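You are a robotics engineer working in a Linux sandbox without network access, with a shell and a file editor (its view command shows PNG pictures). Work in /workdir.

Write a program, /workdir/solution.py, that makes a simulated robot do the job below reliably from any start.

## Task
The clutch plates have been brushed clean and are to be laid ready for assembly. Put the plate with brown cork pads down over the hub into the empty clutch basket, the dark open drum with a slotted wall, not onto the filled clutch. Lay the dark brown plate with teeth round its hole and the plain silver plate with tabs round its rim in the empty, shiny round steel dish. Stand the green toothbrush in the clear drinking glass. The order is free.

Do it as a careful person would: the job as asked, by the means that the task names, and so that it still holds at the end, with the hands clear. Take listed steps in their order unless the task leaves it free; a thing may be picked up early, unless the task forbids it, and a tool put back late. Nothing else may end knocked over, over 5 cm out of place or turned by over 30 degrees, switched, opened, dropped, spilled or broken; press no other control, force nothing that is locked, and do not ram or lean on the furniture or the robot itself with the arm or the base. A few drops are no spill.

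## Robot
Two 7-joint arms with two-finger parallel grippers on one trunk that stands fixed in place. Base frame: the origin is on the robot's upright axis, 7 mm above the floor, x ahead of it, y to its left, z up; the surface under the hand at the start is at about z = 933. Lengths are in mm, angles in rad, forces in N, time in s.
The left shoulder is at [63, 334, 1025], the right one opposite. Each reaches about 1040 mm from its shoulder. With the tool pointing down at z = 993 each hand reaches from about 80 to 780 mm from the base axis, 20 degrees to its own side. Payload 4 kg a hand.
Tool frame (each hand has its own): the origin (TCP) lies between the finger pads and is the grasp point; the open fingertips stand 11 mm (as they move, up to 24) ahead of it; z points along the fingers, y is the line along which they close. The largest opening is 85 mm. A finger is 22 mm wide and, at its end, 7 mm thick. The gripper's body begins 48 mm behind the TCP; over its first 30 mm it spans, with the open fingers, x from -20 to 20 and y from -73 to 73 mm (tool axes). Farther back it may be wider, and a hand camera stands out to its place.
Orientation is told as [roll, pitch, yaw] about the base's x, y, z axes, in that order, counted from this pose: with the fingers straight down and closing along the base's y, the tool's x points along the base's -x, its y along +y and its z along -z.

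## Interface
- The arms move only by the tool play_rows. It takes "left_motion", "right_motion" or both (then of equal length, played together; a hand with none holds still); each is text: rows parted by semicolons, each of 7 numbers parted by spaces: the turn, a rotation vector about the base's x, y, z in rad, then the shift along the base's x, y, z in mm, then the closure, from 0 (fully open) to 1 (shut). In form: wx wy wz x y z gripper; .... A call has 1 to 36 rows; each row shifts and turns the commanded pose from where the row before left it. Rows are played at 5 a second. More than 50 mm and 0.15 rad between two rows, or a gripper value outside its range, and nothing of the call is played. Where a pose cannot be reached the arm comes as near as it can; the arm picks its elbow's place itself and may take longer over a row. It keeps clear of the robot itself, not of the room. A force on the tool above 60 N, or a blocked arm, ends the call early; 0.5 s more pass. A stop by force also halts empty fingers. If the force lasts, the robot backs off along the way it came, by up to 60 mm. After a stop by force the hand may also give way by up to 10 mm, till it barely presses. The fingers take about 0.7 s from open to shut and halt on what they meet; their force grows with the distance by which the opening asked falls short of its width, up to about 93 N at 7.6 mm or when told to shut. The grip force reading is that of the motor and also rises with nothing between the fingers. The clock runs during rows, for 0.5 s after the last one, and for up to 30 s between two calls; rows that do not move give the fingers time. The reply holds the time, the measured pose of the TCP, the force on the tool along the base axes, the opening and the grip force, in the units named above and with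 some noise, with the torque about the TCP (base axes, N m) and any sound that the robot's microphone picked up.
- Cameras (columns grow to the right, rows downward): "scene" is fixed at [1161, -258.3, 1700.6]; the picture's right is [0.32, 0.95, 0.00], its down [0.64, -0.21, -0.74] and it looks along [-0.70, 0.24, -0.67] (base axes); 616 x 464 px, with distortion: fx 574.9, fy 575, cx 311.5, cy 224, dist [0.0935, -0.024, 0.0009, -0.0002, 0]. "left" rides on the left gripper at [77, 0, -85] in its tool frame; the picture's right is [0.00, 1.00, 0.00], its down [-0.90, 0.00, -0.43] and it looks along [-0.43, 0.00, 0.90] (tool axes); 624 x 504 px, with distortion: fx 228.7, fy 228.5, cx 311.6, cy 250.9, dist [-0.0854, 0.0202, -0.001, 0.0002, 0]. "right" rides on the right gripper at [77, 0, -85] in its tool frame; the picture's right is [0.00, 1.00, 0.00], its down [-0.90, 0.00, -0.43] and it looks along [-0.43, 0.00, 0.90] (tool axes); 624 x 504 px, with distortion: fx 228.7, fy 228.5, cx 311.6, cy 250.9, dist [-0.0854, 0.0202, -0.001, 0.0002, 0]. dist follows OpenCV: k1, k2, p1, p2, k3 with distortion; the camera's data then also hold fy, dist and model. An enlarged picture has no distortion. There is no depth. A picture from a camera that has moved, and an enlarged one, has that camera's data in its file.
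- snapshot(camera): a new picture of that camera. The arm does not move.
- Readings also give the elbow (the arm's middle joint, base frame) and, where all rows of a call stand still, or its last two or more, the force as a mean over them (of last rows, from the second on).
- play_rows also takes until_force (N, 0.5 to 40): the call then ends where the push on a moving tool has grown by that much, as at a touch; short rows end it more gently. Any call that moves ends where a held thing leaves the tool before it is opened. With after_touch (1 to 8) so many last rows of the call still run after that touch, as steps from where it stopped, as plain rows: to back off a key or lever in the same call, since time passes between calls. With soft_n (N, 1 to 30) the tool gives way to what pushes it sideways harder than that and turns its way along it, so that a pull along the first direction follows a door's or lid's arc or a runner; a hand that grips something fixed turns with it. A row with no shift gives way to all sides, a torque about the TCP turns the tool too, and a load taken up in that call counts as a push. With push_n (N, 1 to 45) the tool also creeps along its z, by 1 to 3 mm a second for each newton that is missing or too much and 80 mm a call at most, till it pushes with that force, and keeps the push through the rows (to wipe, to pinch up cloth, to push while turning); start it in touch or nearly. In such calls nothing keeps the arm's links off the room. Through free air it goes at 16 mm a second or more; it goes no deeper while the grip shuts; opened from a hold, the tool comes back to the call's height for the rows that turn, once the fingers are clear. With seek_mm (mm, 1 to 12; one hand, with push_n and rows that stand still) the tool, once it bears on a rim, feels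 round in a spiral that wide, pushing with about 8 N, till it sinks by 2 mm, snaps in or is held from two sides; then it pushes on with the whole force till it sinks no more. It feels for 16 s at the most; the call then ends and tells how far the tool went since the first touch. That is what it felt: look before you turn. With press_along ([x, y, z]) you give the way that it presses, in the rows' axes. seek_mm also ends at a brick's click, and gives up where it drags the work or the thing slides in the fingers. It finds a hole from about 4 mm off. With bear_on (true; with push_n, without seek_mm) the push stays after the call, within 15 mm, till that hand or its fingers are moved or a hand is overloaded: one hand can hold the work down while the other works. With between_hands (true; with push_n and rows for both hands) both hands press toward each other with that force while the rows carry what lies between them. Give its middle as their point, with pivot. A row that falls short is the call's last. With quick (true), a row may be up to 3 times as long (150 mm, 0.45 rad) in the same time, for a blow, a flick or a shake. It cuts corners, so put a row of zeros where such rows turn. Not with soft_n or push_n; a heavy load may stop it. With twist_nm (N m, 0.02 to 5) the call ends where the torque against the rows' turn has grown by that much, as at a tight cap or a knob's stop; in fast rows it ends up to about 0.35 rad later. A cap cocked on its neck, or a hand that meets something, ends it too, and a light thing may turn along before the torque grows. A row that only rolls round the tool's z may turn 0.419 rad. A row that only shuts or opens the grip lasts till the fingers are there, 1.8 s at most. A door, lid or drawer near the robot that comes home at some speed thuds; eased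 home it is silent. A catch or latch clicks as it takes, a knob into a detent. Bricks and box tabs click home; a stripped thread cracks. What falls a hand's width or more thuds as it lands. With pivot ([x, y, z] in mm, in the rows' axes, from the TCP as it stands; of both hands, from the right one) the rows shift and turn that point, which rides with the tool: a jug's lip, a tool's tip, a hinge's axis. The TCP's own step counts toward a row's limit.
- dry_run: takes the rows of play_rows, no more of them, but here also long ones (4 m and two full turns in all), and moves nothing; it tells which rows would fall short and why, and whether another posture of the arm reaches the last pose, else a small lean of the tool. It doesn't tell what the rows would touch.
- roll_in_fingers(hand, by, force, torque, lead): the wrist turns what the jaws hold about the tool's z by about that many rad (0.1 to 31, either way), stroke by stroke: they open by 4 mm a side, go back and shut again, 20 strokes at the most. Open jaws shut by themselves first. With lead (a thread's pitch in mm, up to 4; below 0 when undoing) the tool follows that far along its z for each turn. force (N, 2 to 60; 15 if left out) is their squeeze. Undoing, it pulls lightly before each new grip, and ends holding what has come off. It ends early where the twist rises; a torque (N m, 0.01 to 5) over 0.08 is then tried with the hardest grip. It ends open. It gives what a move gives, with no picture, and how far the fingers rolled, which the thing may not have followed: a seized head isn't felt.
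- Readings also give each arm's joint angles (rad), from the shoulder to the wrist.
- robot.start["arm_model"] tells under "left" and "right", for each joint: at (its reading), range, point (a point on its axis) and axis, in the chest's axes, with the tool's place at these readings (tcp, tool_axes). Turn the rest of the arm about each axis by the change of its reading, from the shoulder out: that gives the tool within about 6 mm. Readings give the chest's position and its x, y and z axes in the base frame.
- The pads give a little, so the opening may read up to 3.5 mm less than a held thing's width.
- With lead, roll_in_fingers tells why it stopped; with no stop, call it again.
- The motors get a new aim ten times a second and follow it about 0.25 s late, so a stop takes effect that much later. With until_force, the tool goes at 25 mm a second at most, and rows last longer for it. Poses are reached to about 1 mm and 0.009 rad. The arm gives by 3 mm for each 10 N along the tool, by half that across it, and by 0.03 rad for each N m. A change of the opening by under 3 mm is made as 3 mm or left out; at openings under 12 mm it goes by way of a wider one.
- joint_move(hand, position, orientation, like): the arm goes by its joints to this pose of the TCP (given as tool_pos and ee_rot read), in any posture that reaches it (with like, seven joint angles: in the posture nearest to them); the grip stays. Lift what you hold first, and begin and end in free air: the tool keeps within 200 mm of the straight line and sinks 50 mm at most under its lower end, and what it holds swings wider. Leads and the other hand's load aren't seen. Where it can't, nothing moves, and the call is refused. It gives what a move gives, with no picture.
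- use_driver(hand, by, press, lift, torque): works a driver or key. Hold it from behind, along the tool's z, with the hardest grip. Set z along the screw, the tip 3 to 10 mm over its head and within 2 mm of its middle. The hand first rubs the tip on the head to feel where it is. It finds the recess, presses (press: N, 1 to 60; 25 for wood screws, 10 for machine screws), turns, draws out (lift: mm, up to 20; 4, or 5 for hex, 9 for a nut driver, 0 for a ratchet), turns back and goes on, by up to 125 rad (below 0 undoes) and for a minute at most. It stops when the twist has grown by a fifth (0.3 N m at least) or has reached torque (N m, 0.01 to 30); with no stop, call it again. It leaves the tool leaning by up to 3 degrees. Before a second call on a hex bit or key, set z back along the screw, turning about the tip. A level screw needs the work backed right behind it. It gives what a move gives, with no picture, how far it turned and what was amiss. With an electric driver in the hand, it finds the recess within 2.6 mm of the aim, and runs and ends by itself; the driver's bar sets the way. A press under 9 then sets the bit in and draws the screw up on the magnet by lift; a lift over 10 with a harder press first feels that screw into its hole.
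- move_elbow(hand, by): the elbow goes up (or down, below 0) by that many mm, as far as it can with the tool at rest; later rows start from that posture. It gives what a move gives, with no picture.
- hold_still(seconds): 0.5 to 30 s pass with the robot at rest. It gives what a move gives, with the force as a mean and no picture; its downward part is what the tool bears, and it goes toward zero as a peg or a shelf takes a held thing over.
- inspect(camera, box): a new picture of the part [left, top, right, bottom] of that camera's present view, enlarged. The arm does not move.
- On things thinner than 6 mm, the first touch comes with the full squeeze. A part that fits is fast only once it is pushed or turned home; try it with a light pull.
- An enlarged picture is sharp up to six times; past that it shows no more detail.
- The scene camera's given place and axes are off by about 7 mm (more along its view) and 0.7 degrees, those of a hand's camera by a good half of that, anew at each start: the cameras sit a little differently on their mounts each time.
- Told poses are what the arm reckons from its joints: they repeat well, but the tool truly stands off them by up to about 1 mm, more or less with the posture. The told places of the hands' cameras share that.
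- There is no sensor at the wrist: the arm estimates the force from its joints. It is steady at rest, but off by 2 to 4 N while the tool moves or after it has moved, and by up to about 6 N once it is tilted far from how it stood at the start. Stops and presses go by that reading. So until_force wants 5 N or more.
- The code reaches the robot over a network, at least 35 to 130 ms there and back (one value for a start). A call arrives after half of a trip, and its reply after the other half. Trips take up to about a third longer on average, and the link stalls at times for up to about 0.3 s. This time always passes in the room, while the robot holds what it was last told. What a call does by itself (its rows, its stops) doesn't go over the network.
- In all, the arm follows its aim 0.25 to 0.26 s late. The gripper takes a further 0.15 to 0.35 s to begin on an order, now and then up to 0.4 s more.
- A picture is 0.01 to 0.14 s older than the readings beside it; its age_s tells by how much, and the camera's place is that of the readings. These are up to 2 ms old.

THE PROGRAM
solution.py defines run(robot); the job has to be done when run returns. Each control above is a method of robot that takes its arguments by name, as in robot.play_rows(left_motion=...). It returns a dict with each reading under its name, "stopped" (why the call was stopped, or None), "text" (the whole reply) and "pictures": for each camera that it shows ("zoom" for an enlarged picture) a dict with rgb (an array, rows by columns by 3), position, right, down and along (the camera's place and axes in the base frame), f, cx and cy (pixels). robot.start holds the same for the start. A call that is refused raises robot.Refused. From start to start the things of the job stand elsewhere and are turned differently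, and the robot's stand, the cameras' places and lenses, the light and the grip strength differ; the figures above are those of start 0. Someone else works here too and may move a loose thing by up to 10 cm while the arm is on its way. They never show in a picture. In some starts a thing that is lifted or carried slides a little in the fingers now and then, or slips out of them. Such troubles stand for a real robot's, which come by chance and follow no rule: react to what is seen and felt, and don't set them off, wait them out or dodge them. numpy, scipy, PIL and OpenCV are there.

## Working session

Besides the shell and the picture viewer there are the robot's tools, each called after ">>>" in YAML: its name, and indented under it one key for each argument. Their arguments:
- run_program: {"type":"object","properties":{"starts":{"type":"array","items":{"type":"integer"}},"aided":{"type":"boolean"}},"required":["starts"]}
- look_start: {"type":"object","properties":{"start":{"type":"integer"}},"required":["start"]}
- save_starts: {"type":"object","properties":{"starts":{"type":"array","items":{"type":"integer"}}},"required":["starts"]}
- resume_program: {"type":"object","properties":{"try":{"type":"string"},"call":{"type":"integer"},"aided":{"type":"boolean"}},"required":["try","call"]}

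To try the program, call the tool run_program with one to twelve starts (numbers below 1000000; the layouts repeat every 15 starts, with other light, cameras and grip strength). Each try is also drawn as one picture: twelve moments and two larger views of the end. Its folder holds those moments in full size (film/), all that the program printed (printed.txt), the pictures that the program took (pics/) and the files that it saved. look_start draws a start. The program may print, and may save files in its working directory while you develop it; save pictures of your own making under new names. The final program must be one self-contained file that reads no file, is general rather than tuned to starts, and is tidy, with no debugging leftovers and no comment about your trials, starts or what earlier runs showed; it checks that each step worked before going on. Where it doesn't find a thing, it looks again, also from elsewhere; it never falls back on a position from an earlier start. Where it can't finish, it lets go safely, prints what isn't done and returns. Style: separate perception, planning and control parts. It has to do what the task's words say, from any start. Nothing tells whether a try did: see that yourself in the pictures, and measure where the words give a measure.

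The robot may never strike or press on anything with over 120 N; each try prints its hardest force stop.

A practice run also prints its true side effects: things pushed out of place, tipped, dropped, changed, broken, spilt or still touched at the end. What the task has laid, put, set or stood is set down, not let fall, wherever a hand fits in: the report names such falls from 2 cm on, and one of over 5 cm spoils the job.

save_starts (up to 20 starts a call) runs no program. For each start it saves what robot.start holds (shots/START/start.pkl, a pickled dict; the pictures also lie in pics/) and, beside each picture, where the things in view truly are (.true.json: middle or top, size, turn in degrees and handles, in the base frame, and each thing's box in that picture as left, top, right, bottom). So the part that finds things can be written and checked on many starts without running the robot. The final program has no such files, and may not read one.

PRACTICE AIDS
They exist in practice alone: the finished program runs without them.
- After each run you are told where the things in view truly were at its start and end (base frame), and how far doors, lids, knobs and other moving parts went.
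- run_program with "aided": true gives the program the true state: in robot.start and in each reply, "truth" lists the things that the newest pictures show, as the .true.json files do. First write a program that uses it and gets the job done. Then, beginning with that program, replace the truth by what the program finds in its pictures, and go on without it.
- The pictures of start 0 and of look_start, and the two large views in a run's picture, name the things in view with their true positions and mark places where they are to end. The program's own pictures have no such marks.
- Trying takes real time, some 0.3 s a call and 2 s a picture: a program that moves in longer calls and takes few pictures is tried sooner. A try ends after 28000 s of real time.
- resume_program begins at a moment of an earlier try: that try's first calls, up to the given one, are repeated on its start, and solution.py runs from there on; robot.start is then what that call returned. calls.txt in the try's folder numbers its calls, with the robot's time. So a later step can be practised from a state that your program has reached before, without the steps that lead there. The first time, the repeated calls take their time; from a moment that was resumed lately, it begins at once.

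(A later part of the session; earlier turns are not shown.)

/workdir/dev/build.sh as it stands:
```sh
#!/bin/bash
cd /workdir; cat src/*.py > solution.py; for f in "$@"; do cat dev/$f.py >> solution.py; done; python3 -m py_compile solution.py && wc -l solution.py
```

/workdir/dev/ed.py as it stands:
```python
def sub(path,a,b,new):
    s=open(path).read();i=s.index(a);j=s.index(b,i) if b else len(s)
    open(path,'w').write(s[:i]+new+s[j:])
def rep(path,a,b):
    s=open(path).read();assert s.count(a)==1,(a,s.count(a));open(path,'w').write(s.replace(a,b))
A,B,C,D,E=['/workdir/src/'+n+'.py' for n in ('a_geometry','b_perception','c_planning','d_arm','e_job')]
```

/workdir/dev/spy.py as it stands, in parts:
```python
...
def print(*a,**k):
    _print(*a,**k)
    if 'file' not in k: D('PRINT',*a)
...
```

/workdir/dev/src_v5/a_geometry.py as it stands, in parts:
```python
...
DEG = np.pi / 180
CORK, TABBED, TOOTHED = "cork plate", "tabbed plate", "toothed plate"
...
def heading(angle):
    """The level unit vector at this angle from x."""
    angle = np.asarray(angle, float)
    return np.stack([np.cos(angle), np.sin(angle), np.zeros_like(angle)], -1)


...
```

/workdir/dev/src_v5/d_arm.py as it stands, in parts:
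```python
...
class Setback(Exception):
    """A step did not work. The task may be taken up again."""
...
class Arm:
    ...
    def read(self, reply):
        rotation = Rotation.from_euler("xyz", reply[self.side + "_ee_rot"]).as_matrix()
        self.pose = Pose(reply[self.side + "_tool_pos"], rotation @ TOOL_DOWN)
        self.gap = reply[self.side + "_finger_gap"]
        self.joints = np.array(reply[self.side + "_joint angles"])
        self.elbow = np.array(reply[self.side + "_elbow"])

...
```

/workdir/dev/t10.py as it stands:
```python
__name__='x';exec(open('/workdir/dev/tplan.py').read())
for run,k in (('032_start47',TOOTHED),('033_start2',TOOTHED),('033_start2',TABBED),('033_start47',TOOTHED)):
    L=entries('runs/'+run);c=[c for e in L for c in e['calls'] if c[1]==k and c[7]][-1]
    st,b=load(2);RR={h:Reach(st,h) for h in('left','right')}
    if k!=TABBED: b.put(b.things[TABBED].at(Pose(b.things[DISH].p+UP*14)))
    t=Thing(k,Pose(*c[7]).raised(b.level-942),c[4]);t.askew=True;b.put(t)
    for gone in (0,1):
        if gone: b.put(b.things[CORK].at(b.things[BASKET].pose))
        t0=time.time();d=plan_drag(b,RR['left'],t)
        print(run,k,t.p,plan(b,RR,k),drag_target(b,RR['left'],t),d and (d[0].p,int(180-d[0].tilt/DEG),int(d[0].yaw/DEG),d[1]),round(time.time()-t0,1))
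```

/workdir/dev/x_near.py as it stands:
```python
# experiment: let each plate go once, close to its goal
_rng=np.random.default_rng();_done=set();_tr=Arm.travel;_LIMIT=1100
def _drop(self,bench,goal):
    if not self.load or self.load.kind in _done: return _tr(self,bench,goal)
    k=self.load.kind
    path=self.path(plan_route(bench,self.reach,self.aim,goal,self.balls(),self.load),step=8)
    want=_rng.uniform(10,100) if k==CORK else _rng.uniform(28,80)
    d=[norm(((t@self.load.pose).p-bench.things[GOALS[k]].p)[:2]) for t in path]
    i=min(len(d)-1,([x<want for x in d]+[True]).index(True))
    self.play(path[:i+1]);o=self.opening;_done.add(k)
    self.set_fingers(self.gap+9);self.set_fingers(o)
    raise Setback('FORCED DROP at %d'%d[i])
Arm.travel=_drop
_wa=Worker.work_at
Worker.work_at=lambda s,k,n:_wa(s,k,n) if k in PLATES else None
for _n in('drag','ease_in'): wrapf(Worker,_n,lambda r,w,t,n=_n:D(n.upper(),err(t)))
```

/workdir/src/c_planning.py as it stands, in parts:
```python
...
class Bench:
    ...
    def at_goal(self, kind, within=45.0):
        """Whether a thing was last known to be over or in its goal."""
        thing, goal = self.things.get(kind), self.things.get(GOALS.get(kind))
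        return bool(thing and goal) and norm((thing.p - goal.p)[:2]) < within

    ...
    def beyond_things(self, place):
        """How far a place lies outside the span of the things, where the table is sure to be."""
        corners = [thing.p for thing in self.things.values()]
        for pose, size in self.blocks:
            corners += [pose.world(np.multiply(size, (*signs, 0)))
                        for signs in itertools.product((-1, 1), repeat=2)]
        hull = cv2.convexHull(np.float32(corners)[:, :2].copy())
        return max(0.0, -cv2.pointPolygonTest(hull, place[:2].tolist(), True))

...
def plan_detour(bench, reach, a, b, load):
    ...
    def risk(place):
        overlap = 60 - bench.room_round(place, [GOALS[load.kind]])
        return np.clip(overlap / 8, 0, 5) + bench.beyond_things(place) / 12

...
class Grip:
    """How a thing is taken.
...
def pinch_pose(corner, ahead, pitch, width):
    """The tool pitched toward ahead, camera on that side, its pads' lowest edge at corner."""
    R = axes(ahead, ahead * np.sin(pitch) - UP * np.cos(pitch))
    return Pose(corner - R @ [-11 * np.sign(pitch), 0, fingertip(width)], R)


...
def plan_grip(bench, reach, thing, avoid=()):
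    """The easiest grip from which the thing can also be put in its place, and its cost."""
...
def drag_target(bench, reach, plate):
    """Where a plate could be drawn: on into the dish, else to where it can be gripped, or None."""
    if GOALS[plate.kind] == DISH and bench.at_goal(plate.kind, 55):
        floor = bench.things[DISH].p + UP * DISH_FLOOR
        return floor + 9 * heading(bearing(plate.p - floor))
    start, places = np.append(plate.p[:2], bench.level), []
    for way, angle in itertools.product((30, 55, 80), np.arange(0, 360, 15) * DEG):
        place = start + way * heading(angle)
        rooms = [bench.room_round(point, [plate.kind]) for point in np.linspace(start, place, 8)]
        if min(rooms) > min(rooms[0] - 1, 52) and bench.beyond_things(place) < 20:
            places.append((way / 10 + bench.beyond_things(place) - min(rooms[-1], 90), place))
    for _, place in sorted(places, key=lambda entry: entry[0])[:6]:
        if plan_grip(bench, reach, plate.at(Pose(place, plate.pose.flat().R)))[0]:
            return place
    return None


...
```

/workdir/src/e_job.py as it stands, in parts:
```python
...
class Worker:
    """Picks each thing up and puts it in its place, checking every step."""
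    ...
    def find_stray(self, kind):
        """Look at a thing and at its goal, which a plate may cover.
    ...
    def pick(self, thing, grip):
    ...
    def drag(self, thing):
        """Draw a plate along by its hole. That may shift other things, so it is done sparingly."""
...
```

View /workdir/runs/033_start2/film.png

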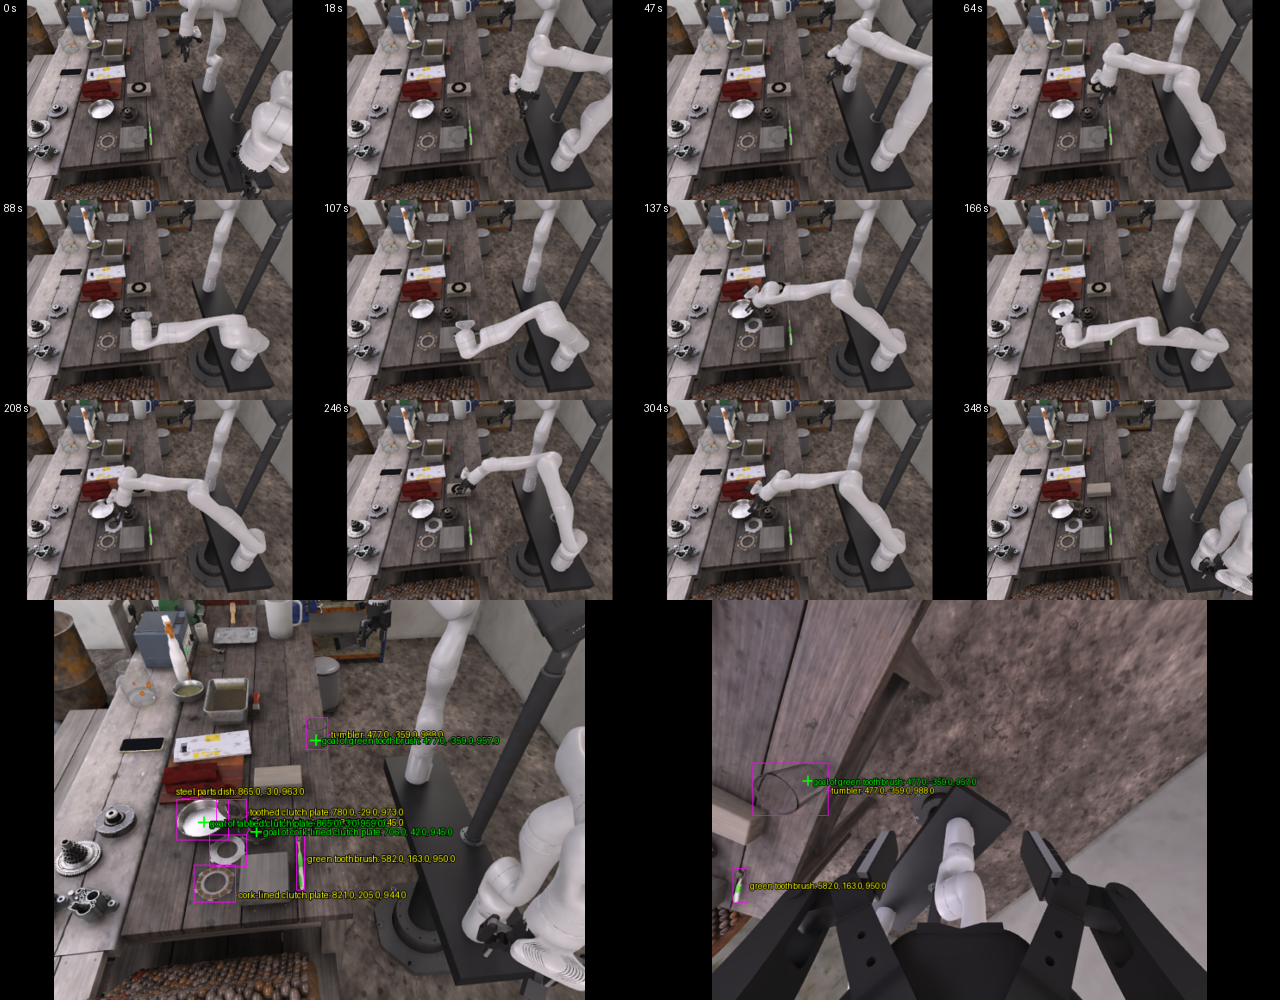

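```bash
cd /workdir && grep -n "beyond_things" src/*.py && python3 - <<'EOF'
exec(open('dev/ed.py').read())
rep(C,'''        return max(0.0, -cv2.pointPolygonTest(hull, place[:2].tolist(), True))''','''        return -cv2.pointPolygonTest(hull, place[:2].tolist(), True)''')
rep(C,'''np.clip(overlap / 8, 0, 5) + bench.beyond_things(place) / 12''','''np.clip(overlap / 8, 0, 5) + max(bench.beyond_things(place), 0) / 12''')
rep(C,'''itertools.product((30, 55, 80), np.arange(0, 360, 15) * DEG):
        place =''','''itertools.product((25, 45, 70), np.arange(0, 360, 10) * DEG):
        place =''')
rep(C,'''        if min(rooms) > min(rooms[0] - 1, 52) and bench.beyond_things(place) < 20:
            places.append((way / 10 + bench.beyond_things(place) - min(rooms[-1], 90), place))
''','''        if (min(rooms) > min(rooms[0] - 1, 52)
                and bench.beyond_things(place) < max(bench.beyond_things(start), -30)):
            places.append((way / 10 - min(rooms[-1], 90), place))
''')
EOF
dev/build.sh; python3 dev/t10.py
```

```text
src/c_planning.py:125:    def beyond_things(self, place):
src/c_planning.py:246:        return np.clip(overlap / 8, 0, 5) + bench.beyond_things(place) / 12
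src/c_planning.py:547:        if min(rooms) > min(rooms[0] - 1, 52) and bench.beyond_things(place) < 20:
src/c_planning.py:548:            places.append((way / 10 + bench.beyond_things(place) - min(rooms[-1], 90), place))
1954 solution.py
032_start47 toothed plate [782.98 -26.   972.31] l 8.6 57@1>36@-30 h33 t15 [754.05 -60.47 942.  ] (array([775.02, -27.09, 980.13]), 35, -30, array([-34.32, -42.16,  -0.  ])) 2.0
032_start47 toothed plate [782.98 -26.   972.31] l 8.6 57@1>36@-30 h33 t15 [754.05 -60.47 942.  ] (array([775.02, -27.09, 980.13]), 35, -30, array([-34.32, -42.16,  -0.  ])) 2.1
033_start2 toothed plate [780.82 -28.24 972.04] toothe NONE [746.35 -57.17 942.  ] (array([772.25, -28.72, 979.86]), 35, -30, array([-41.04, -35.44,  -0.  ])) 2.6
033_start2 toothed plate [780.82 -28.24 972.04] toothe NONE [746.35 -57.17 942.  ] (array([772.25, -28.72, 979.86]), 35, -30, array([-41.04, -35.44,  -0.  ])) 3.3
033_start2 tabbed plate [793.26 100.64 941.57] l 17.3 51@-68>51@-16 h25 t8 None None 0.7
033_start2 tabbed plate [793.26 100.64 941.57] l 17.3 51@-68>51@-16 h25 t8 None None 0.7
033_start47 toothed plate [850.41  -5.96 961.83] toothe NONE [856.18  -4.79 956.  ] (array([844.63,  -4.97, 982.74]), 50, 0, array([14.58,  3.06, -0.  ])) 0.6
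033_start47 toothed plate [850.41  -5.96 961.83] toothe NONE [856.18  -4.79 956.  ] (array([844.63,  -4.97, 982.74]), 50, 0, array([14.58,  3.06, -0.  ])) 0.6
```

```bash
cd /workdir && sed -e 's/_rng.uniform(28,80)/_rng.uniform(56,72)/' dev/x_near.py > dev/x_near3.py && cat >> dev/x_near3.py <<'EOF'
_dragged=set();_pa=Worker.put_away
def _put(s,t):
    if t.kind in _done and t.kind not in _dragged and not (t.kind==CORK and s.bench.at_goal(CORK,20)):
        _dragged.add(t.kind);tg=drag_target(s.bench,s.arm.reach,t)
        print('FORCED DRAG',err(t),tg)
        with suppress(Impasse): return s.drag(t)
        print('no drag')
    _pa(s,t)
Worker.put_away=_put
EOF
dev/build.sh spy x_near3
```

```text
2057 solution.py
```

>>> run_program:
  starts: [47,2,17,50,54,57]
  aided: true

```text
start 47: the program ran to its end; ended at 794 s after 614 calls; force stops 0; side effects: none; picture: runs/034_start47/film.png
truly, at the start (base frame, mm): cork-lined clutch plate middle [821.0, 206.0, 944.0], turned -98.0 degrees; clutch basket top [707.0, 42.0, 945.0], turned -92.0 degrees; toothed clutch plate middle [631.0, -156.0, 988.0], turned -92.0 degrees; steel parts dish middle [865.0, -3.0, 963.0], turned -92.0 degrees; tabbed clutch plate middle [651.0, 214.0, 993.0], turned -92.0 degrees; green toothbrush middle [582.0, 164.0, 950.0], turned -91.0 degrees; tumbler middle [478.0, -359.0, 988.0], turned 82.0 degrees; wood offcut middle [631.0, -156.0, 965.0], turned -2.0 degrees
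truly, at the end (base frame, mm): cork-lined clutch plate middle [696.0, 39.0, 973.0], turned -149.0 degrees; clutch basket top [694.0, 32.0, 945.0], turned -89.0 degrees; toothed clutch plate middle [858.0, -2.0, 957.0], turned -108.0 degrees; steel parts dish middle [865.0, -3.0, 963.0], turned -92.0 degrees; tabbed clutch plate middle [785.0, 95.0, 943.0], turned -3.0 degrees; green toothbrush middle [582.0, 164.0, 950.0], turned -91.0 degrees; tumbler middle [478.0, -359.0, 988.0], turned 82.0 degrees
 hand): the held thing left the tool
tabbed plate: stopped in row 2 (left hand): the held thing left the tool
tabbed plate: stopped in row 2 (left hand): the held thing left the tool
tabbed plate: stopped in row 3 (left hand): the held thing left the tool
tabbed plate: stopped in row 3 (left hand): the held thing left the tool
tabbed plate: the fingers missed the tabbed plate
tabbed plate: stopped in row 3 (left hand): the held thing left the tool
tabbed plate: stopped in row 4 (left hand): the held thing left the tool
toothed plate: FORCED DROP at 52
cork plate: FORCED DROP at 49
FORCED DRAG cork p 737,107,960 t21 s1.016 E -0.4,-0.6,-1.9 y-3 T21 [668.6 119.5 942.7]
cork plate: row 11 steps farther than a row can; nothing moved
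cork plate: row 11 steps farther than a row can; nothing moved
cork plate: row 11 steps farther than a row can; nothing moved
cork plate: row 11 steps farther than a row can; nothing moved
cork plate: row 11 steps farther than a row can; nothing moved
cork plate: row 11 steps farther than a row can; nothing moved
cork plate: row 11 steps farther than a row can; nothing moved
cork plate: row 11 steps farther than a row can; nothing moved
cork plate: row 11 steps farther than a row can; nothing moved
tabbed plate: stopped in row 3 (left hand): the held thing left the tool
tabbed plate: stopped in row 3 (left hand): the held thing left the tool
tabbed plate: stopped in row 3 (left hand): the held thing left the tool
tabbed plate: stopped in row 3 (left hand): the held thing left the tool
tabbed plate: stopped in row 2 (left hand): the held thing left the tool
tabbed plate: stopped in row 3 (left hand): the held thing left the tool
tabbed plate: there is no room to grip the tabbed plate
tabbed plate: there is no room to grip the tabbed plate
cork plate: row 11 steps farther than a row can; nothing moved
cork plate: row 11 steps farther than a row can; nothing moved
cork plate: row 11 steps farther than a row can; nothing moved
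cork plate: row 11 steps farther than a row can; nothing moved
cork plate: row 11 steps farther than a row can; nothing moved
cork plate: row 11 steps farther than a row can; nothing moved
cork plate: row 11 steps farther than a row can; nothing moved
cork plate: row 11 steps farther than a row can; nothing moved
Not done: the tabbed plate is not in the steel dish (there is no room to grip the tabbed plate).
Not done: the cork plate is not in the clutch basket (row 11 steps farther than a row can; nothing moved).

start 2: the program ran to its end; ended at 754 s after 455 calls; force stops 0; side effects: none; picture: runs/034_start2/film.png
truly, at the start (base frame, mm): cork-lined clutch plate middle [821.0, 205.0, 944.0], turned -98.0 degrees; clutch basket top [707.0, 42.0, 945.0], turned -92.0 degrees; toothed clutch plate middle [631.0, -157.0, 988.0], turned -92.0 degrees; steel parts dish middle [865.0, -3.0, 963.0], turned -92.0 degrees; tabbed clutch plate middle [651.0, 214.0, 993.0], turned -92.0 degrees; green toothbrush middle [582.0, 163.0, 950.0], turned -91.0 degrees; tumbler middle [477.0, -359.0, 988.0], turned 82.0 degrees; wood offcut middle [631.0, -157.0, 965.0], turned -2.0 degrees
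truly, at the end (base frame, mm): cork-lined clutch plate middle [697.0, 51.0, 972.0], turned -138.0 degrees; clutch basket top [697.0, 53.0, 945.0], turned -79.0 degrees; toothed clutch plate middle [864.0, 0.0, 957.0], turned -118.0 degrees; steel parts dish middle [866.0, -3.0, 963.0], turned -92.0 degrees; tabbed clutch plate middle [800.0, 100.0, 943.0], turned -25.0 degrees; green toothbrush middle [582.0, 163.0, 950.0], turned -91.0 degrees; tumbler middle [477.0, -359.0, 988.0], turned 82.0 degrees
truly, parts that move: idle screw of the near carburettor turns from 0 (shut) to 720 (open) degrees: 0 at the start, 0 to 0 on the way, 0 at the end
tabbed plate: FORCED DROP at 60
FORCED DRAG tabbed 799,100,942 t0 s1.015 E -0.9,0.3,0.0 y-0 T0 None
no drag
tabbed plate: there is no room to grip the tabbed plate
tabbed plate: there is no room to grip the tabbed plate
toothed plate: the toothed plate has moved
toothed plate: the toothed plate was not found
toothed plate: FORCED DROP at 54
cork plate: FORCED DROP at 42
FORCED DRAG cork p 694,105,962 t24 s1.005 E 0.2,-0.8,-1.1 y2 T24 [651.9 120.6 942.8]
cork plate: the arm fell short of a pose
cork plate: the arm fell short of a pose
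cork plate: the arm fell short of a pose
cork plate: the arm fell short of a pose
cork plate: the arm fell short of a pose
cork plate: the arm fell short of a pose
cork plate: the arm fell short of a pose
cork plate: the arm fell short of a pose
cork plate: the arm fell short of a pose
tabbed plate: there is no room to grip the tabbed plate
tabbed plate: there is no room to grip the tabbed plate
cork plate: the arm fell short of a pose
cork plate: the arm fell short of a pose
cork plate: the arm fell short of a pose
cork plate: the arm fell short of a pose
cork plate: the arm fell short of a pose
cork plate: the arm fell short of a pose
cork plate: the arm fell short of a pose
cork plate: the arm fell short of a pose
Not done: the tabbed plate is not in the steel dish (there is no room to grip the tabbed plate).
Not done: the cork plate is not in the clutch basket (the arm fell short of a pose).

start 17: the program ran to its end; ended at 570 s after 401 calls; force stops 0; side effects: none; picture: runs/034_start17/film.png
truly, at the start (base frame, mm): cork-lined clutch plate middle [821.0, 206.0, 944.0], turned -98.0 degrees; clutch basket top [707.0, 42.0, 945.0], turned -92.0 degrees; toothed clutch plate middle [631.0, -156.0, 988.0], turned -92.0 degrees; steel parts dish middle [865.0, -3.0, 963.0], turned -92.0 degrees; tabbed clutch plate middle [651.0, 214.0, 993.0], turned -92.0 degrees; green toothbrush middle [582.0, 164.0, 950.0], turned -91.0 degrees; tumbler middle [478.0, -359.0, 988.0], turned 82.0 degrees; wood offcut middle [631.0, -156.0, 965.0], turned -2.0 degrees; wood offcut middle [681.0, 222.0, 967.0], turned -92.0 degrees
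truly, at the end (base frame, mm): cork-lined clutch plate middle [707.0, 41.0, 947.0], turned -90.0 degrees; clutch basket top [707.0, 42.0, 945.0], turned -91.0 degrees; toothed clutch plate middle [876.0, 1.0, 959.0], turned 161.0 degrees; steel parts dish middle [865.0, -3.0, 963.0], turned -92.0 degrees; tabbed clutch plate middle [865.0, -4.0, 957.0], turned 50.0 degrees; green toothbrush middle [582.0, 164.0, 950.0], turned -91.0 degrees; tumbler middle [478.0, -359.0, 988.0], turned 82.0 degrees
tabbed plate: FORCED DROP at 70
FORCED DRAG tabbed 789,107,946 t4 s1.008 E 0.3,0.3,1.0 y0 T3 [811.   94.8 942.1]
tabbed plate: stopped in row 4 (left hand): the held thing left the tool
toothed plate: the toothed plate has moved
toothed plate: stopped in row 4 (left hand): the held thing left the tool
toothed plate: stopped in row 32 (left hand): the held thing left the tool
toothed plate: FORCED DROP at 63
FORCED DRAG toothe 804,-29,983 t0 s0.997 E -0.4,0.0,-0.2 y-0 T0 [762.3 -45.4 943. ]
no drag
toothed plate: stopped in row 4 (left hand): the held thing left the tool
cork plate: FORCED DROP at 72
FORCED DRAG cork p 790,102,955 t15 s1.001 E -0.7,-0.2,-0.7 y-1 T15 None
no drag
cork plate: stopped in row 4 (left hand): the held thing left the tool
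Done.

start 50: the program ran to its end; ended at 560 s after 414 calls; force stops 0; side effects: none; picture: runs/034_start50/film.png
truly, at the start (base frame, mm): cork-lined clutch plate middle [735.0, 219.0, 949.0], turned 22.0 degrees; clutch basket top [518.0, 54.0, 950.0], turned -96.0 degrees; toothed clutch plate middle [426.0, -137.0, 993.0], turned -96.0 degrees; steel parts dish middle [673.0, -4.0, 969.0], turned -96.0 degrees; tabbed clutch plate middle [478.0, 231.0, 998.0], turned -96.0 degrees; green toothbrush middle [324.0, 85.0, 955.0], turned -77.0 degrees; tumbler middle [332.0, -348.0, 994.0], turned 134.0 degrees; wood offcut middle [426.0, -137.0, 970.0], turned -6.0 degrees; empty clutch basket middle [518.0, 54.0, 973.0], turned -96.0 degrees; hardwood board middle [674.0, -214.0, 954.0], turned -96.0 degrees; red rag middle [700.0, -187.0, 965.0], its own corners [[569.0, -135.0, 961.0], [628.0, -272.0, 961.0], [807.0, -278.0, 959.0], [726.0, -91.0, 955.0]], 54% lying open
truly, at the end (base frame, mm): cork-lined clutch plate middle [518.0, 55.0, 952.0], turned 84.0 degrees; clutch basket top [517.0, 55.0, 950.0], turned -96.0 degrees; toothed clutch plate middle [713.0, -2.0, 964.0], turned 96.0 degrees; steel parts dish middle [709.0, -3.0, 969.0], turned -96.0 degrees; tabbed clutch plate middle [705.0, -4.0, 962.0], turned 158.0 degrees; green toothbrush middle [324.0, 85.0, 955.0], turned -77.0 degrees; tumbler middle [332.0, -348.0, 994.0], turned 134.0 degrees; oiling brush middle [463.0, -609.0, 955.0], turned 84.0 degrees; steel wash tray middle [569.0, -611.0, 985.0], turned -96.0 degrees
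tabbed plate: the fingers missed the tabbed plate
tabbed plate: the fingers missed the tabbed plate
tabbed plate: stopped in row 3 (left hand): the held thing left the tool
tabbed plate: FORCED DROP at 67
FORCED DRAG tabbed 593,38,984 t15 s1.028 E -0.9,1.4,0.4 y0 T15 [617.  104.2 946.6]
toothed plate: FORCED DROP at 64
FORCED DRAG toothe 608,-14,988 t0 s1.016 E -0.3,0.0,-2.0 y0 T0 [548.  -50.  946.6]
toothed plate: stopped in row 3 (right hand): the held thing left the tool
toothed plate: stopped in row 6 (right hand): the held thing left the tool
cork plate: FORCED DROP at 8
Done.

start 54: the program ran to its end; ended at 542 s after 396 calls; force stops 0; side effects: none; picture: runs/034_start54/film.png
truly, at the start (base frame, mm): cork-lined clutch plate middle [665.0, 225.0, 941.0], turned 157.0 degrees; clutch basket top [532.0, 65.0, 942.0], turned -89.0 degrees; toothed clutch plate middle [464.0, -136.0, 985.0], turned -89.0 degrees; steel parts dish middle [693.0, 26.0, 960.0], turned -89.0 degrees; tabbed clutch plate middle [471.0, 236.0, 990.0], turned -89.0 degrees; green toothbrush middle [304.0, -36.0, 946.0], turned -77.0 degrees; tumbler middle [383.0, -430.0, 985.0], turned -41.0 degrees; wood offcut middle [464.0, -136.0, 962.0], turned 1.0 degrees; wood offcut middle [501.0, 245.0, 964.0], turned -89.0 degrees; empty clutch basket middle [532.0, 65.0, 965.0], turned -89.0 degrees
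truly, at the end (base frame, mm): cork-lined clutch plate middle [524.0, 66.0, 944.0], turned 146.0 degrees; clutch basket top [525.0, 65.0, 942.0], turned -93.0 degrees; toothed clutch plate middle [700.0, 18.0, 955.0], turned -130.0 degrees; steel parts dish middle [708.0, 19.0, 960.0], turned -95.0 degrees; tabbed clutch plate middle [711.0, 19.0, 954.0], turned -51.0 degrees; green toothbrush middle [304.0, -36.0, 946.0], turned -77.0 degrees; tumbler middle [383.0, -430.0, 985.0], turned -41.0 degrees; oiling brush middle [557.0, -600.0, 947.0], turned 91.0 degrees
tabbed plate: FORCED DROP at 67
FORCED DRAG tabbed 624,131,938 t0 s1.028 E 0.6,-0.4,-0.9 y-0 T0 [620.2 107.  940.5]
tabbed plate: stopped in row 9 (left hand): the held thing left the tool
toothed plate: FORCED DROP at 62
FORCED DRAG toothe 583,-20,936 t0 s1.020 E 0.1,-0.6,-2.0 y0 T0 [605.6 -59.6 940.5]
cork plate: FORCED DROP at 72
FORCED DRAG cork p 617,115,938 t0 s0.984 E 0.7,0.4,-0.1 y-1 T0 None
no drag
Done.

start 57: the program ran to its end; ended at 559 s after 399 calls; force stops 0; side effects: none; picture: runs/034_start57/film.png
truly, at the start (base frame, mm): cork-lined clutch plate middle [750.0, 336.0, 940.0], turned 64.0 degrees; clutch basket top [556.0, 157.0, 941.0], turned -88.0 degrees; toothed clutch plate middle [493.0, -45.0, 984.0], turned -88.0 degrees; steel parts dish middle [717.0, 123.0, 959.0], turned -88.0 degrees; tabbed clutch plate middle [490.0, 326.0, 989.0], turned -88.0 degrees; green toothbrush middle [370.0, -85.0, 945.0], turned -88.0 degrees; tumbler middle [438.0, -257.0, 984.0], turned -166.0 degrees; wood offcut middle [493.0, -45.0, 960.0], turned 2.0 degrees; empty clutch basket middle [556.0, 157.0, 964.0], turned -88.0 degrees; wood offcut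 middle [519.0, 336.0, 963.0], turned -88.0 degrees
truly, at the end (base frame, mm): cork-lined clutch plate middle [548.0, 158.0, 943.0], turned -26.0 degrees; clutch basket top [549.0, 159.0, 941.0], turned -86.0 degrees; toothed clutch plate middle [700.0, 132.0, 960.0], turned -89.0 degrees; steel parts dish middle [716.0, 136.0, 959.0], turned -93.0 degrees; tabbed clutch plate middle [721.0, 136.0, 953.0], turned -155.0 degrees; green toothbrush middle [370.0, -85.0, 945.0], turned -88.0 degrees; tumbler middle [438.0, -257.0, 984.0], turned -166.0 degrees
truly, parts that move: idle screw of the near carburettor turns from 0 (shut) to 720 (open) degrees: 0 at the start, 0 to 0 on the way, 0 at the end
tabbed plate: FORCED DROP at 54
FORCED DRAG tabbed 685,168,980 t0 s1.018 E -0.3,-1.0,0.2 y0 T0 [650.7 228.6 937.5]
toothed plate: FORCED DROP at 50
cork plate: the cork plate has moved
cork plate: FORCED DROP at 46
FORCED DRAG cork p 603,213,955 t21 s0.984 E -0.8,-0.5,-0.6 y-2 T21 [624.9 226.  937.5]
cork plate: stopped in row 18 (left hand): the held thing left the tool
cork plate: the fingers missed the cork plate
cork plate: stopped in row 6 (left hand): the held thing left the tool
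Done.
```

```bash
cd /workdir && for s in 50 54 57 17 47 2; do echo == $s; grep -E -A4 "FORCED DRAG" runs/034_start$s/debug.txt | grep -v "move_elbow" | cut -c1-135 ; done; grep -E "touch " runs/034_start47/debug.txt | cut -c1-100 | head -12
```

```text
== 50
183.9 #139 PRINT FORCED DRAG tabbed 593,38,984 t15 s1.028 E -0.9,1.4,0.4 y0 T15 [617.  104.2 946.6]
198.1 #144 DRAG tabbed 593,38,984 t15 s1.028 E -16.9,-60.6,35.4 y-26 T2
199.2 #146   recognis [sight] sup 1.00 vis 1.00 steel  672,-3,959 t0 s0.972 E -0.6,0.1,11.4 y0 T0
200.5 #148   recognis [sight] sup 0.99 vis 1.00 tabbed 609,99,949 t1 s1.028 E -0.4,0.3,0.4 y-0 T2
--
326.8 #257 PRINT FORCED DRAG toothe 608,-14,988 t0 s1.016 E -0.3,0.0,-2.0 y0 T0 [548.  -50.  946.6]
343.2 #263 DRAG toothe 608,-14,988 t0 s1.016 E 31.7,13.0,40.0 y-5 T0
344.4 #265   recognis [sight] sup 1.00 vis 1.00 steel  694,-4,959 t0 s0.972 E -0.7,0.1,11.6 y-0 T0
345.9 #267   recognis [sight] sup 0.96 vis 1.00 toothe 578,-27,945 t1 s1.016 E 1.0,0.9,-2.1 y-1 T0
360.0 #275   recognis [sight] sup 0.97 vis 1.00 clutch 516,48,938 t0 s0.965 E -0.5,-5.3,-9.4 y-0 T0
== 54
149.8 #103 PRINT FORCED DRAG tabbed 624,131,938 t0 s1.028 E 0.6,-0.4,-0.9 y-0 T0 [620.2 107.  940.5]
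168.2 #111 DRAG tabbed 624,131,938 t0 s1.028 E 0.6,14.6,-0.9 y4 T0
172.8 #114   recognis [sight] sup 0.99 vis 1.00 steel  693,25,941 t0 s1.015 E 0.0,-0.9,2.3 y0 T0
174.3 #116   recognis [sight] sup 0.92 vis 1.00 tabbed 624,116,937 t0 s1.028 E 0.4,-0.8,-1.3 y1 T0
--
364.7 #271 PRINT FORCED DRAG toothe 583,-20,936 t0 s1.020 E 0.1,-0.6,-2.0 y0 T0 [605.6 -59.6 940.5]
378.6 #276 DRAG toothe 583,-20,936 t0 s1.020 E -20.9,28.4,-2.0 y6 T0
380.6 #278   recognis [sight] sup 0.97 vis 1.00 steel  703,15,926 t0 s1.010 E 0.2,-0.2,-12.3 y-0 T0
382.9 #280   recognis [sight] sup 0.90 vis 1.00 toothe 603,-49,936 t0 s1.020 E -0.4,-0.3,-2.5 y0 T0
397.6 #288   recognis [sight] sup 0.99 vis 1.00 clutch 527,64,940 t0 s0.968 E 2.3,-0.3,1.4 y-0 T0
--
486.8 #355 PRINT FORCED DRAG cork p 617,115,938 t0 s0.984 E 0.7,0.4,-0.1 y-1 T0 None
486.8 #355 PRINT no drag
499.7 #362   recognis [sight] sup 0.87 vis 1.00 clutch 524,63,941 t0 s0.966 E -0.3,-1.3,2.5 y0 T0
501.9 #364   recognis [sight] sup 0.99 vis 1.00 cork p 617,114,940 t0 s0.984 E 0.4,-0.5,1.4 y-0 T0
504.8 #366   recognis [look_again] sup 0.99 vis 0.64 cork p 616,114,941 t0 s0.984 E -0.2,-0.4,2.1 y-0 T0
== 57
148.4 #100 PRINT FORCED DRAG tabbed 685,168,980 t0 s1.018 E -0.3,-1.0,0.2 y0 T0 [650.7 228.6 937.5]
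163.5 #105 DRAG tabbed 685,168,980 t0 s1.018 E 38.7,-76.0,20.2 y-6 T25
165.3 #107   recognis [sight] sup 1.00 vis 1.00 steel  703,139,937 t0 s0.963 E -0.2,-0.9,-0.9 y0 T0
167.5 #109   recognis [sight] NONE tabbed 651,227,980 t0 s1.018 E 4.2,-16.3,20.2 y-6 T25
170.1 #113   recognis [scan] sup 0.98 vis 1.00 tabbed 647,242,960 t25 s1.018 E 0.2,-1.1,0.2 y-0 T25
--
402.6 #285 PRINT FORCED DRAG cork p 603,213,955 t21 s0.984 E -0.8,-0.5,-0.6 y-2 T21 [624.9 226.  937.5]
417.9 #291 DRAG cork p 603,213,955 t21 s0.984 E -27.8,-22.5,17.4 y1 T0
419.9 #293   recognis [sight] sup 0.98 vis 1.00 clutch 555,157,937 t0 s0.971 E -0.3,-0.8,-0.5 y0 T0
421.4 #295   recognis [sight] sup 0.99 vis 1.00 cork p 631,236,937 t0 s0.984 E 0.0,0.1,-0.1 y-1 T0
== 17
147.2 #102 PRINT FORCED DRAG tabbed 789,107,946 t4 s1.008 E 0.3,0.3,1.0 y0 T3 [811.   94.8 942.1]
160.2 #107 DRAG tabbed 789,107,946 t4 s1.008 E -6.7,4.3,4.0 y2 T0
161.8 #109   recognis [sight] sup 1.00 vis 1.00 steel  866,-3,941 t0 s1.015 E 1.7,-0.8,-0.2 y-0 T0
163.2 #111   recognis [sight] sup 0.99 vis 1.00 tabbed 796,103,943 t0 s1.008 E 0.7,0.3,1.9 y0 T0
166.3 #113   recognis [look_again] sup 1.00 vis 0.60 tabbed 796,103,943 t0 s1.008 E 0.9,0.3,1.9 y0 T0
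--
418.4 #293 PRINT FORCED DRAG toothe 804,-29,983 t0 s0.997 E -0.4,0.0,-0.2 y-0 T0 [762.3 -45.4 943. ]
418.4 #293 PRINT no drag
433.6 #299   recognis [sight] sup 0.90 vis 1.00 steel  866,-3,943 t0 s1.009 E 1.0,-0.4,1.7 y-0 T0
435.8 #301   recognis [sight] sup 0.94 vis 1.00 toothe 805,-30,983 t1 s0.997 E 0.4,-0.7,-0.5 y-0 T0
439.4 #303   recognis [look_again] sup 0.96 vis 0.61 toothe 805,-30,983 t1 s0.997 E 0.4,-0.5,-0.5 y-0 T0
--
505.4 #347 PRINT FORCED DRAG cork p 790,102,955 t15 s1.001 E -0.7,-0.2,-0.7 y-1 T15 None
505.4 #347 PRINT no drag
508.4 #349   recognis [look_again] sup 1.00 vis 0.67 cork p 790,103,955 t15 s1.001 E -0.2,0.5,-0.1 y-1 T15
511.4 #351   recognis [look_again] sup 0.99 vis 0.66 cork p 790,103,955 t15 s1.001 E -0.1,0.6,-0.5 y-1 T15
518.2 #355  touch left pitch 24 cork p 790,103,955 t15 s1.001 E -0.1,0.6,-0.5 y-1 T15
== 47
145.3 #101 PRINT FORCED DRAG tabbed 798,105,941 t0 s1.025 E 0.2,0.7,-0.4 y0 T0 None
145.3 #101 PRINT no drag
150.4 #104   recognis [look_again] sup 1.00 vis 0.55 tabbed 797,105,941 t0 s1.025 E -0.7,0.7,-0.1 y0 T0
153.3 #106   recognis [look_again] sup 1.00 vis 0.59 tabbed 797,105,941 t0 s1.027 E -0.3,0.7,-0.4 y0 T0
160.7 #111  touch left pitch 51 tabbed 797,105,941 t0 s1.026 E -0.3,0.7,-0.3 y0 T0
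--
552.3 #392 PRINT FORCED DRAG cork p 737,107,960 t21 s1.016 E -0.4,-0.6,-1.9 y-3 T21 [668.6 119.5 942.7]
569.3 #397 DRAG cork p 737,107,960 t21 s1.016 E 66.6,-2.6,-1.9 y7 T21
570.9 #399   recognis [sight] sup 0.92 vis 1.00 clutch 702,42,942 t0 s0.995 E -0.5,0.2,0.8 y-0 T0
572.4 #401   recognis [sight] sup 0.92 vis 1.00 cork p 670,109,959 t20 s1.016 E -0.1,-1.0,-2.3 y1 T21
577.5 #404   recognis [look_again] sup 0.91 vis 0.63 cork p 671,108,960 t21 s1.016 E 0.5,-1.6,-1.8 y1 T21
== 2
144.6 #101 PRINT FORCED DRAG tabbed 799,100,942 t0 s1.015 E -0.9,0.3,0.0 y-0 T0 None
144.6 #101 PRINT no drag
144.6 #101 PRINT tabbed plate: there is no room to grip the tabbed plate
149.5 #104   recognis [sight] sup 1.00 vis 1.00 steel  861,0,954 t0 s0.957 E -3.5,2.2,12.3 y-0 T0
151.4 #106   recognis [sight] sup 1.00 vis 1.00 tabbed 799,100,942 t0 s1.015 E -0.5,0.2,0.2 y0 T0
--
386.8 #263 PRINT FORCED DRAG cork p 694,105,962 t24 s1.005 E 0.2,-0.8,-1.1 y2 T24 [651.9 120.6 942.8]
401.2 #268 DRAG cork p 694,105,962 t24 s1.005 E 43.2,-4.8,0.9 y22 T20
402.3 #270   recognis [sight] sup 0.90 vis 1.00 clutch 694,49,942 t0 s0.988 E -0.7,0.0,0.9 y1 T0
403.9 #272   recognis [sight] sup 0.95 vis 1.00 cork p 650,110,960 t20 s1.005 E -0.2,0.1,-1.5 y4 T20
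408.1 #274   recognis [look_again] sup 0.99 vis 0.69 cork p 651,109,961 t21 s1.005 E 0.3,-0.1,-1.0 y4 T20
100.0 #68  touch left pitch 40 tabbed 651,215,991 t0 s1.026 E 0.2,1.3,-0.3 y1 T0
160.7 #111  touch left pitch 51 tabbed 797,105,941 t0 s1.026 E -0.3,0.7,-0.3 y0 T0
182.9 #127  touch left pitch 51 tabbed 798,101,941 t0 s1.028 E -0.6,0.6,-0.3 y0 T0
204.8 #143  touch left pitch 51 tabbed 801,101,942 t0 s1.024 E -1.2,0.7,0.0 y-0 T0
226.6 #158  touch left pitch 51 tabbed 801,95,941 t0 s1.027 E -0.2,0.2,-0.4 y1 T0
247.1 #173  touch left pitch 51 tabbed 802,90,941 t0 s1.026 E -0.3,0.8,-0.2 y0 T0
268.1 #187  touch left pitch 51 tabbed 803,91,941 t0 s1.027 E -0.6,0.5,-0.3 y1 T0
288.3 #202  touch left pitch 45 tabbed 801,87,941 t0 s1.028 E -0.7,0.8,-0.4 y0 T0
309.2 #217  touch left pitch 45 tabbed 802,84,941 t0 s1.028 E -1.0,0.6,-0.4 y0 T0
331.8 #233  touch left pitch 57 tabbed 804,83,941 t0 s1.026 E -1.1,0.1,-0.0 y-0 T0
357.0 #252  touch left pitch 45 tabbed 793,95,941 t0 s1.026 E -0.5,0.7,-0.4 y0 T0
416.5 #294  touch left pitch 40 toothe 630,-156,986 t0 s1.010 E -0.2,-0.8,-0.4 y1 T0
```

```bash
cd /workdir && cat dev/x_pinch.py; cat dev/x_trial.py; grep -n "^ *10[0-2]\b" runs/034_start47/calls.txt | cut -c1-150; grep -rl -i "spread" dev/*.py dev/src_v*/*.py runs/00*/solution.py | head
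```

```text
# experiment: thin plates only, by the shallow pinch
_pg=plate_grips
def plate_grips(bench,plate): return [g for g in _pg(bench,plate) if not g.depth]
_wa=Worker.work_at
Worker.work_at=lambda s,k,n:_wa(s,k,min(n,3)) if k in (TABBED,TOOTHED) and n>5 else None
def _held(r,w):
    a=w.arm;L=a.load;tip=np.array([-11,0,fingertip(a.gap)])
    D('  held gap %.1f F %.0f depth %.2f'%(a.gap,_S[0].last[a.side+'_finger_force'],-L.pose.local(tip)[2]),'n',np.round(L.pose.R[:,2],3).tolist())
wrapf(Worker,'check_load',_held)
_LIMIT=400
# experiment: many pinches of one thin plate on the table
_LIMIT=1300;_rng=np.random.default_rng();_P={};_R=[]
_pg=plate_grips
def plate_grips(bench,plate):
    if not _P: 
        yield from _pg(bench,plate);return
    inner=(27.5 if plate.kind==TOOTHED else 29.1)*plate.scale;outer=50*plate.scale;w=outer-inner
    hole=RING[plate.kind][0]*plate.scale;W=outer-hole
    for az,side in itertools.product(np.arange(0,360,AZIMUTH_STEP[plate.kind])+_P['az'],(-90,90)):
        yield Grip(pinch_pose(heading(az*DEG)*(outer-W/2),heading((az+side)*DEG),_P['pitch']*DEG,w),W+9,w-_P['sq'],0)
def _choose(kind):
    return dict(pitch=_rng.choice([25,45,58]),press=_rng.choice([0,2.5,5]),sq=_rng.choice([4,6.5,12]),az=_rng.choice([30,22.5,37.5]) if kind==TABBED else 7.5)
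def _trial(w,kind,spot,thing):
    arm=w.arm;_P.update(_choose(kind));rec=dict(_P,kind=kind,res='?')
    grip,_=plan_grip(w.bench,arm.reach,thing)
    if grip is None: raise Setback('no room')
    arm.opening=grip.opening;w.scout.travel(arm,grip.on(thing,40));thing=w.look_again(thing).thing
    arm.move(grip.on(thing,14),step=12);thing=w.touch_down(thing,grip);_R.append(rec);rec['n']=_S[0].n
    w.taken_from=T=arm.pose;f=lambda k:_S[0].last[arm.side+k]
    rec['res']='close';arm.set_fingers(grip.squeeze,T.raised(-_P['press']))
    rec.update(gap=arm.gap,w=grip.squeeze+_P['sq'],F=f('_finger_force'),Fz=f('_force')[2],rise=arm.pose.p[2]-T.p[2])
    if arm.gap<grip.squeeze+1.8: raise Setback('missed')
    arm.load=thing.at(arm.pose.inverse()@thing.pose,askew=True);w.bench.absent.add(kind)
    rec['res']='lift';arm.move(T.raised(10),step=3)
    if _S[0].T[kind]['centre'][2]<thing.p[2]+5: raise Setback('not lifted')
    rec['res']='shake';C=T.moved((spot-thing.p)*(1,1,0));mid=spot+UP*18
    way=[C.moved(d).turned(UP*a,mid) for d,a in(((0,0,20),0),((25,10,25),.2),((-25,10,15),-.2),((0,25,25),.2),((0,-15,15),-.2))]
    arm.move(*way,*way,C.raised(10))
    if _S[0].T[kind]['centre'][2]<thing.p[2]+5: raise Setback('gone')
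    rec['res']='ok';arm.move(C.raised(1.5),step=4);w.let_go(8);arm.move(arm.aim.raised(30),step=15)
    return w.bench.things[kind].at(Pose([*w.bench.things[kind].p[:2],thing.p[2]],w.bench.things[kind].pose.R),askew=False)
def _run(robot):
    w=Worker(robot);w.scout.survey(w.arm);spot=w.bench.things[CORK].p+(0,10,0)
    kind=(TABBED,TOOTHED)[int(abs(robot.start['right_tool_pos'][0])*10)%2]
    w.work_at(CORK,4)
    for _ in range(4):
        try:
            w.pick(w.find_stray(kind));arm=w.arm
            now=arm.aim@arm.load.pose;G=arm.aim.moved(spot+UP*11-now.p)
            G=min((G.turned(UP*a,spot) for a in np.arange(0,6.2,.3)),key=lambda t:arm.reach.strain(t,t.raised(60))+crowding(w.bench.clearance(t,np.vstack(hand_balls(40)),above=w.bench.level+5),3))
            w.scout.travel(arm,G.raised(50));arm.feel(G,step=5);w.let_go(8);arm.move(arm.aim.raised(50));break
        except Setback as e: print(e);w.recover()
    thing=None
    while True:
        try: thing=_trial(w,kind,spot,thing or w.scout.locate(w.arm,kind))
        except Setback as e: D('setback',e);thing=None;w.recover()
        pickle.dump(_R,open('trials.pkl','wb'))
100:100 145.3 s play_rows
101:101 145.5 s inspect
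102:102 148.6 s play_rows
```

```bash
cd /workdir && cat dev/trials.py; python3 - <<'EOF'
s=open('/workdir/dev/x_trial.py').read()
s=s.replace("""    for az,side in itertools""","""    if _P['mode']=='spread':
        r=(26.3 if plate.kind==TOOTHED else 29.1)*plate.scale
        g=2*np.sqrt(r*r-(121 if _P['pitch']==0 else 0))-14
        for az in np.arange(0,360,15)+7.5:
            yield Grip(pinch_pose(np.zeros(3),heading(az*DEG),_P['pitch']*DEG,g),g-9,g+_P['sq'],0)
        return
    for az,side in itertools""")
i=s.index("    return dict(pitch=");j=s.index("def _trial")
s=s[:i]+"""    mode,pitch=[('spread',0),('pinch',63),('spread',25),('pinch',57),('spread',50)][len(_R)%5 if _rng.random()<.8 else _rng.integers(5)]
    return dict(mode=mode,pitch=pitch,press=_rng.choice([0,2.5]),sq=6.5 if mode=='pinch' else _rng.choice([1.5,4,8]),az=30 if kind==TABBED else 7.5)
"""+s[j:]
s=s.replace("w=grip.squeeze+_P['sq'],","ask=grip.squeeze,")
s=s.replace("    if arm.gap<grip.squeeze+1.8: raise Setback('missed')\n","    if _P['mode']=='pinch' and arm.gap<grip.squeeze+1.8: raise Setback('missed')\n")
s=s.replace("w.pick(w.find_stray(kind));","t=w.find_stray(kind);w.pick(t,plan_grip(w.bench,w.arm.reach,t)[0]);")
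s=s.replace("_LIMIT=1300","_LIMIT=1000")
s+='''
_lg=Worker.let_go
Worker.let_go=lambda w,d:_lg(w,-8 if _P.get('mode')=='spread' else d)
'''
open('/workdir/dev/x_trial2.py','w').write(s)
EOF
dev/build.sh spy x_trial2
```

```text
import pickle,glob,sys,collections,numpy as np
R=[]
for a in sys.argv[1:]:
  for f in sorted(glob.glob(f'runs/{a}_*/trials.pkl')):
    r=pickle.load(open(f,'rb'));[x.update(run=f.split('/')[1]) for x in r];R+=r
def tab(rs):
    c=collections.Counter(x['res'] for x in rs);return ' '.join(f'{k}:{c[k]}' for k in('ok','close','lift','shake'))
for kind in sorted({x['kind'] for x in R}):
    rs=[x for x in R if x['kind']==kind];print(kind,tab(rs))
    for key in [k for k in rs[0] if k not in('kind','res','n','gap','w','F','Fz','rise')]:
        for v in sorted({x[key] for x in rs if key in x}):
            q=[x for x in rs if x.get(key)==v];g=[x for x in q if x['res']!='close']
            print('  ',key,v,tab(q),'gap-w %.1f F %.0f Fz %.0f'%tuple(np.mean([(x['gap']-x['w'],x['F'],x['Fz']) for x in g],0)) if g else '')
2089 solution.py
```

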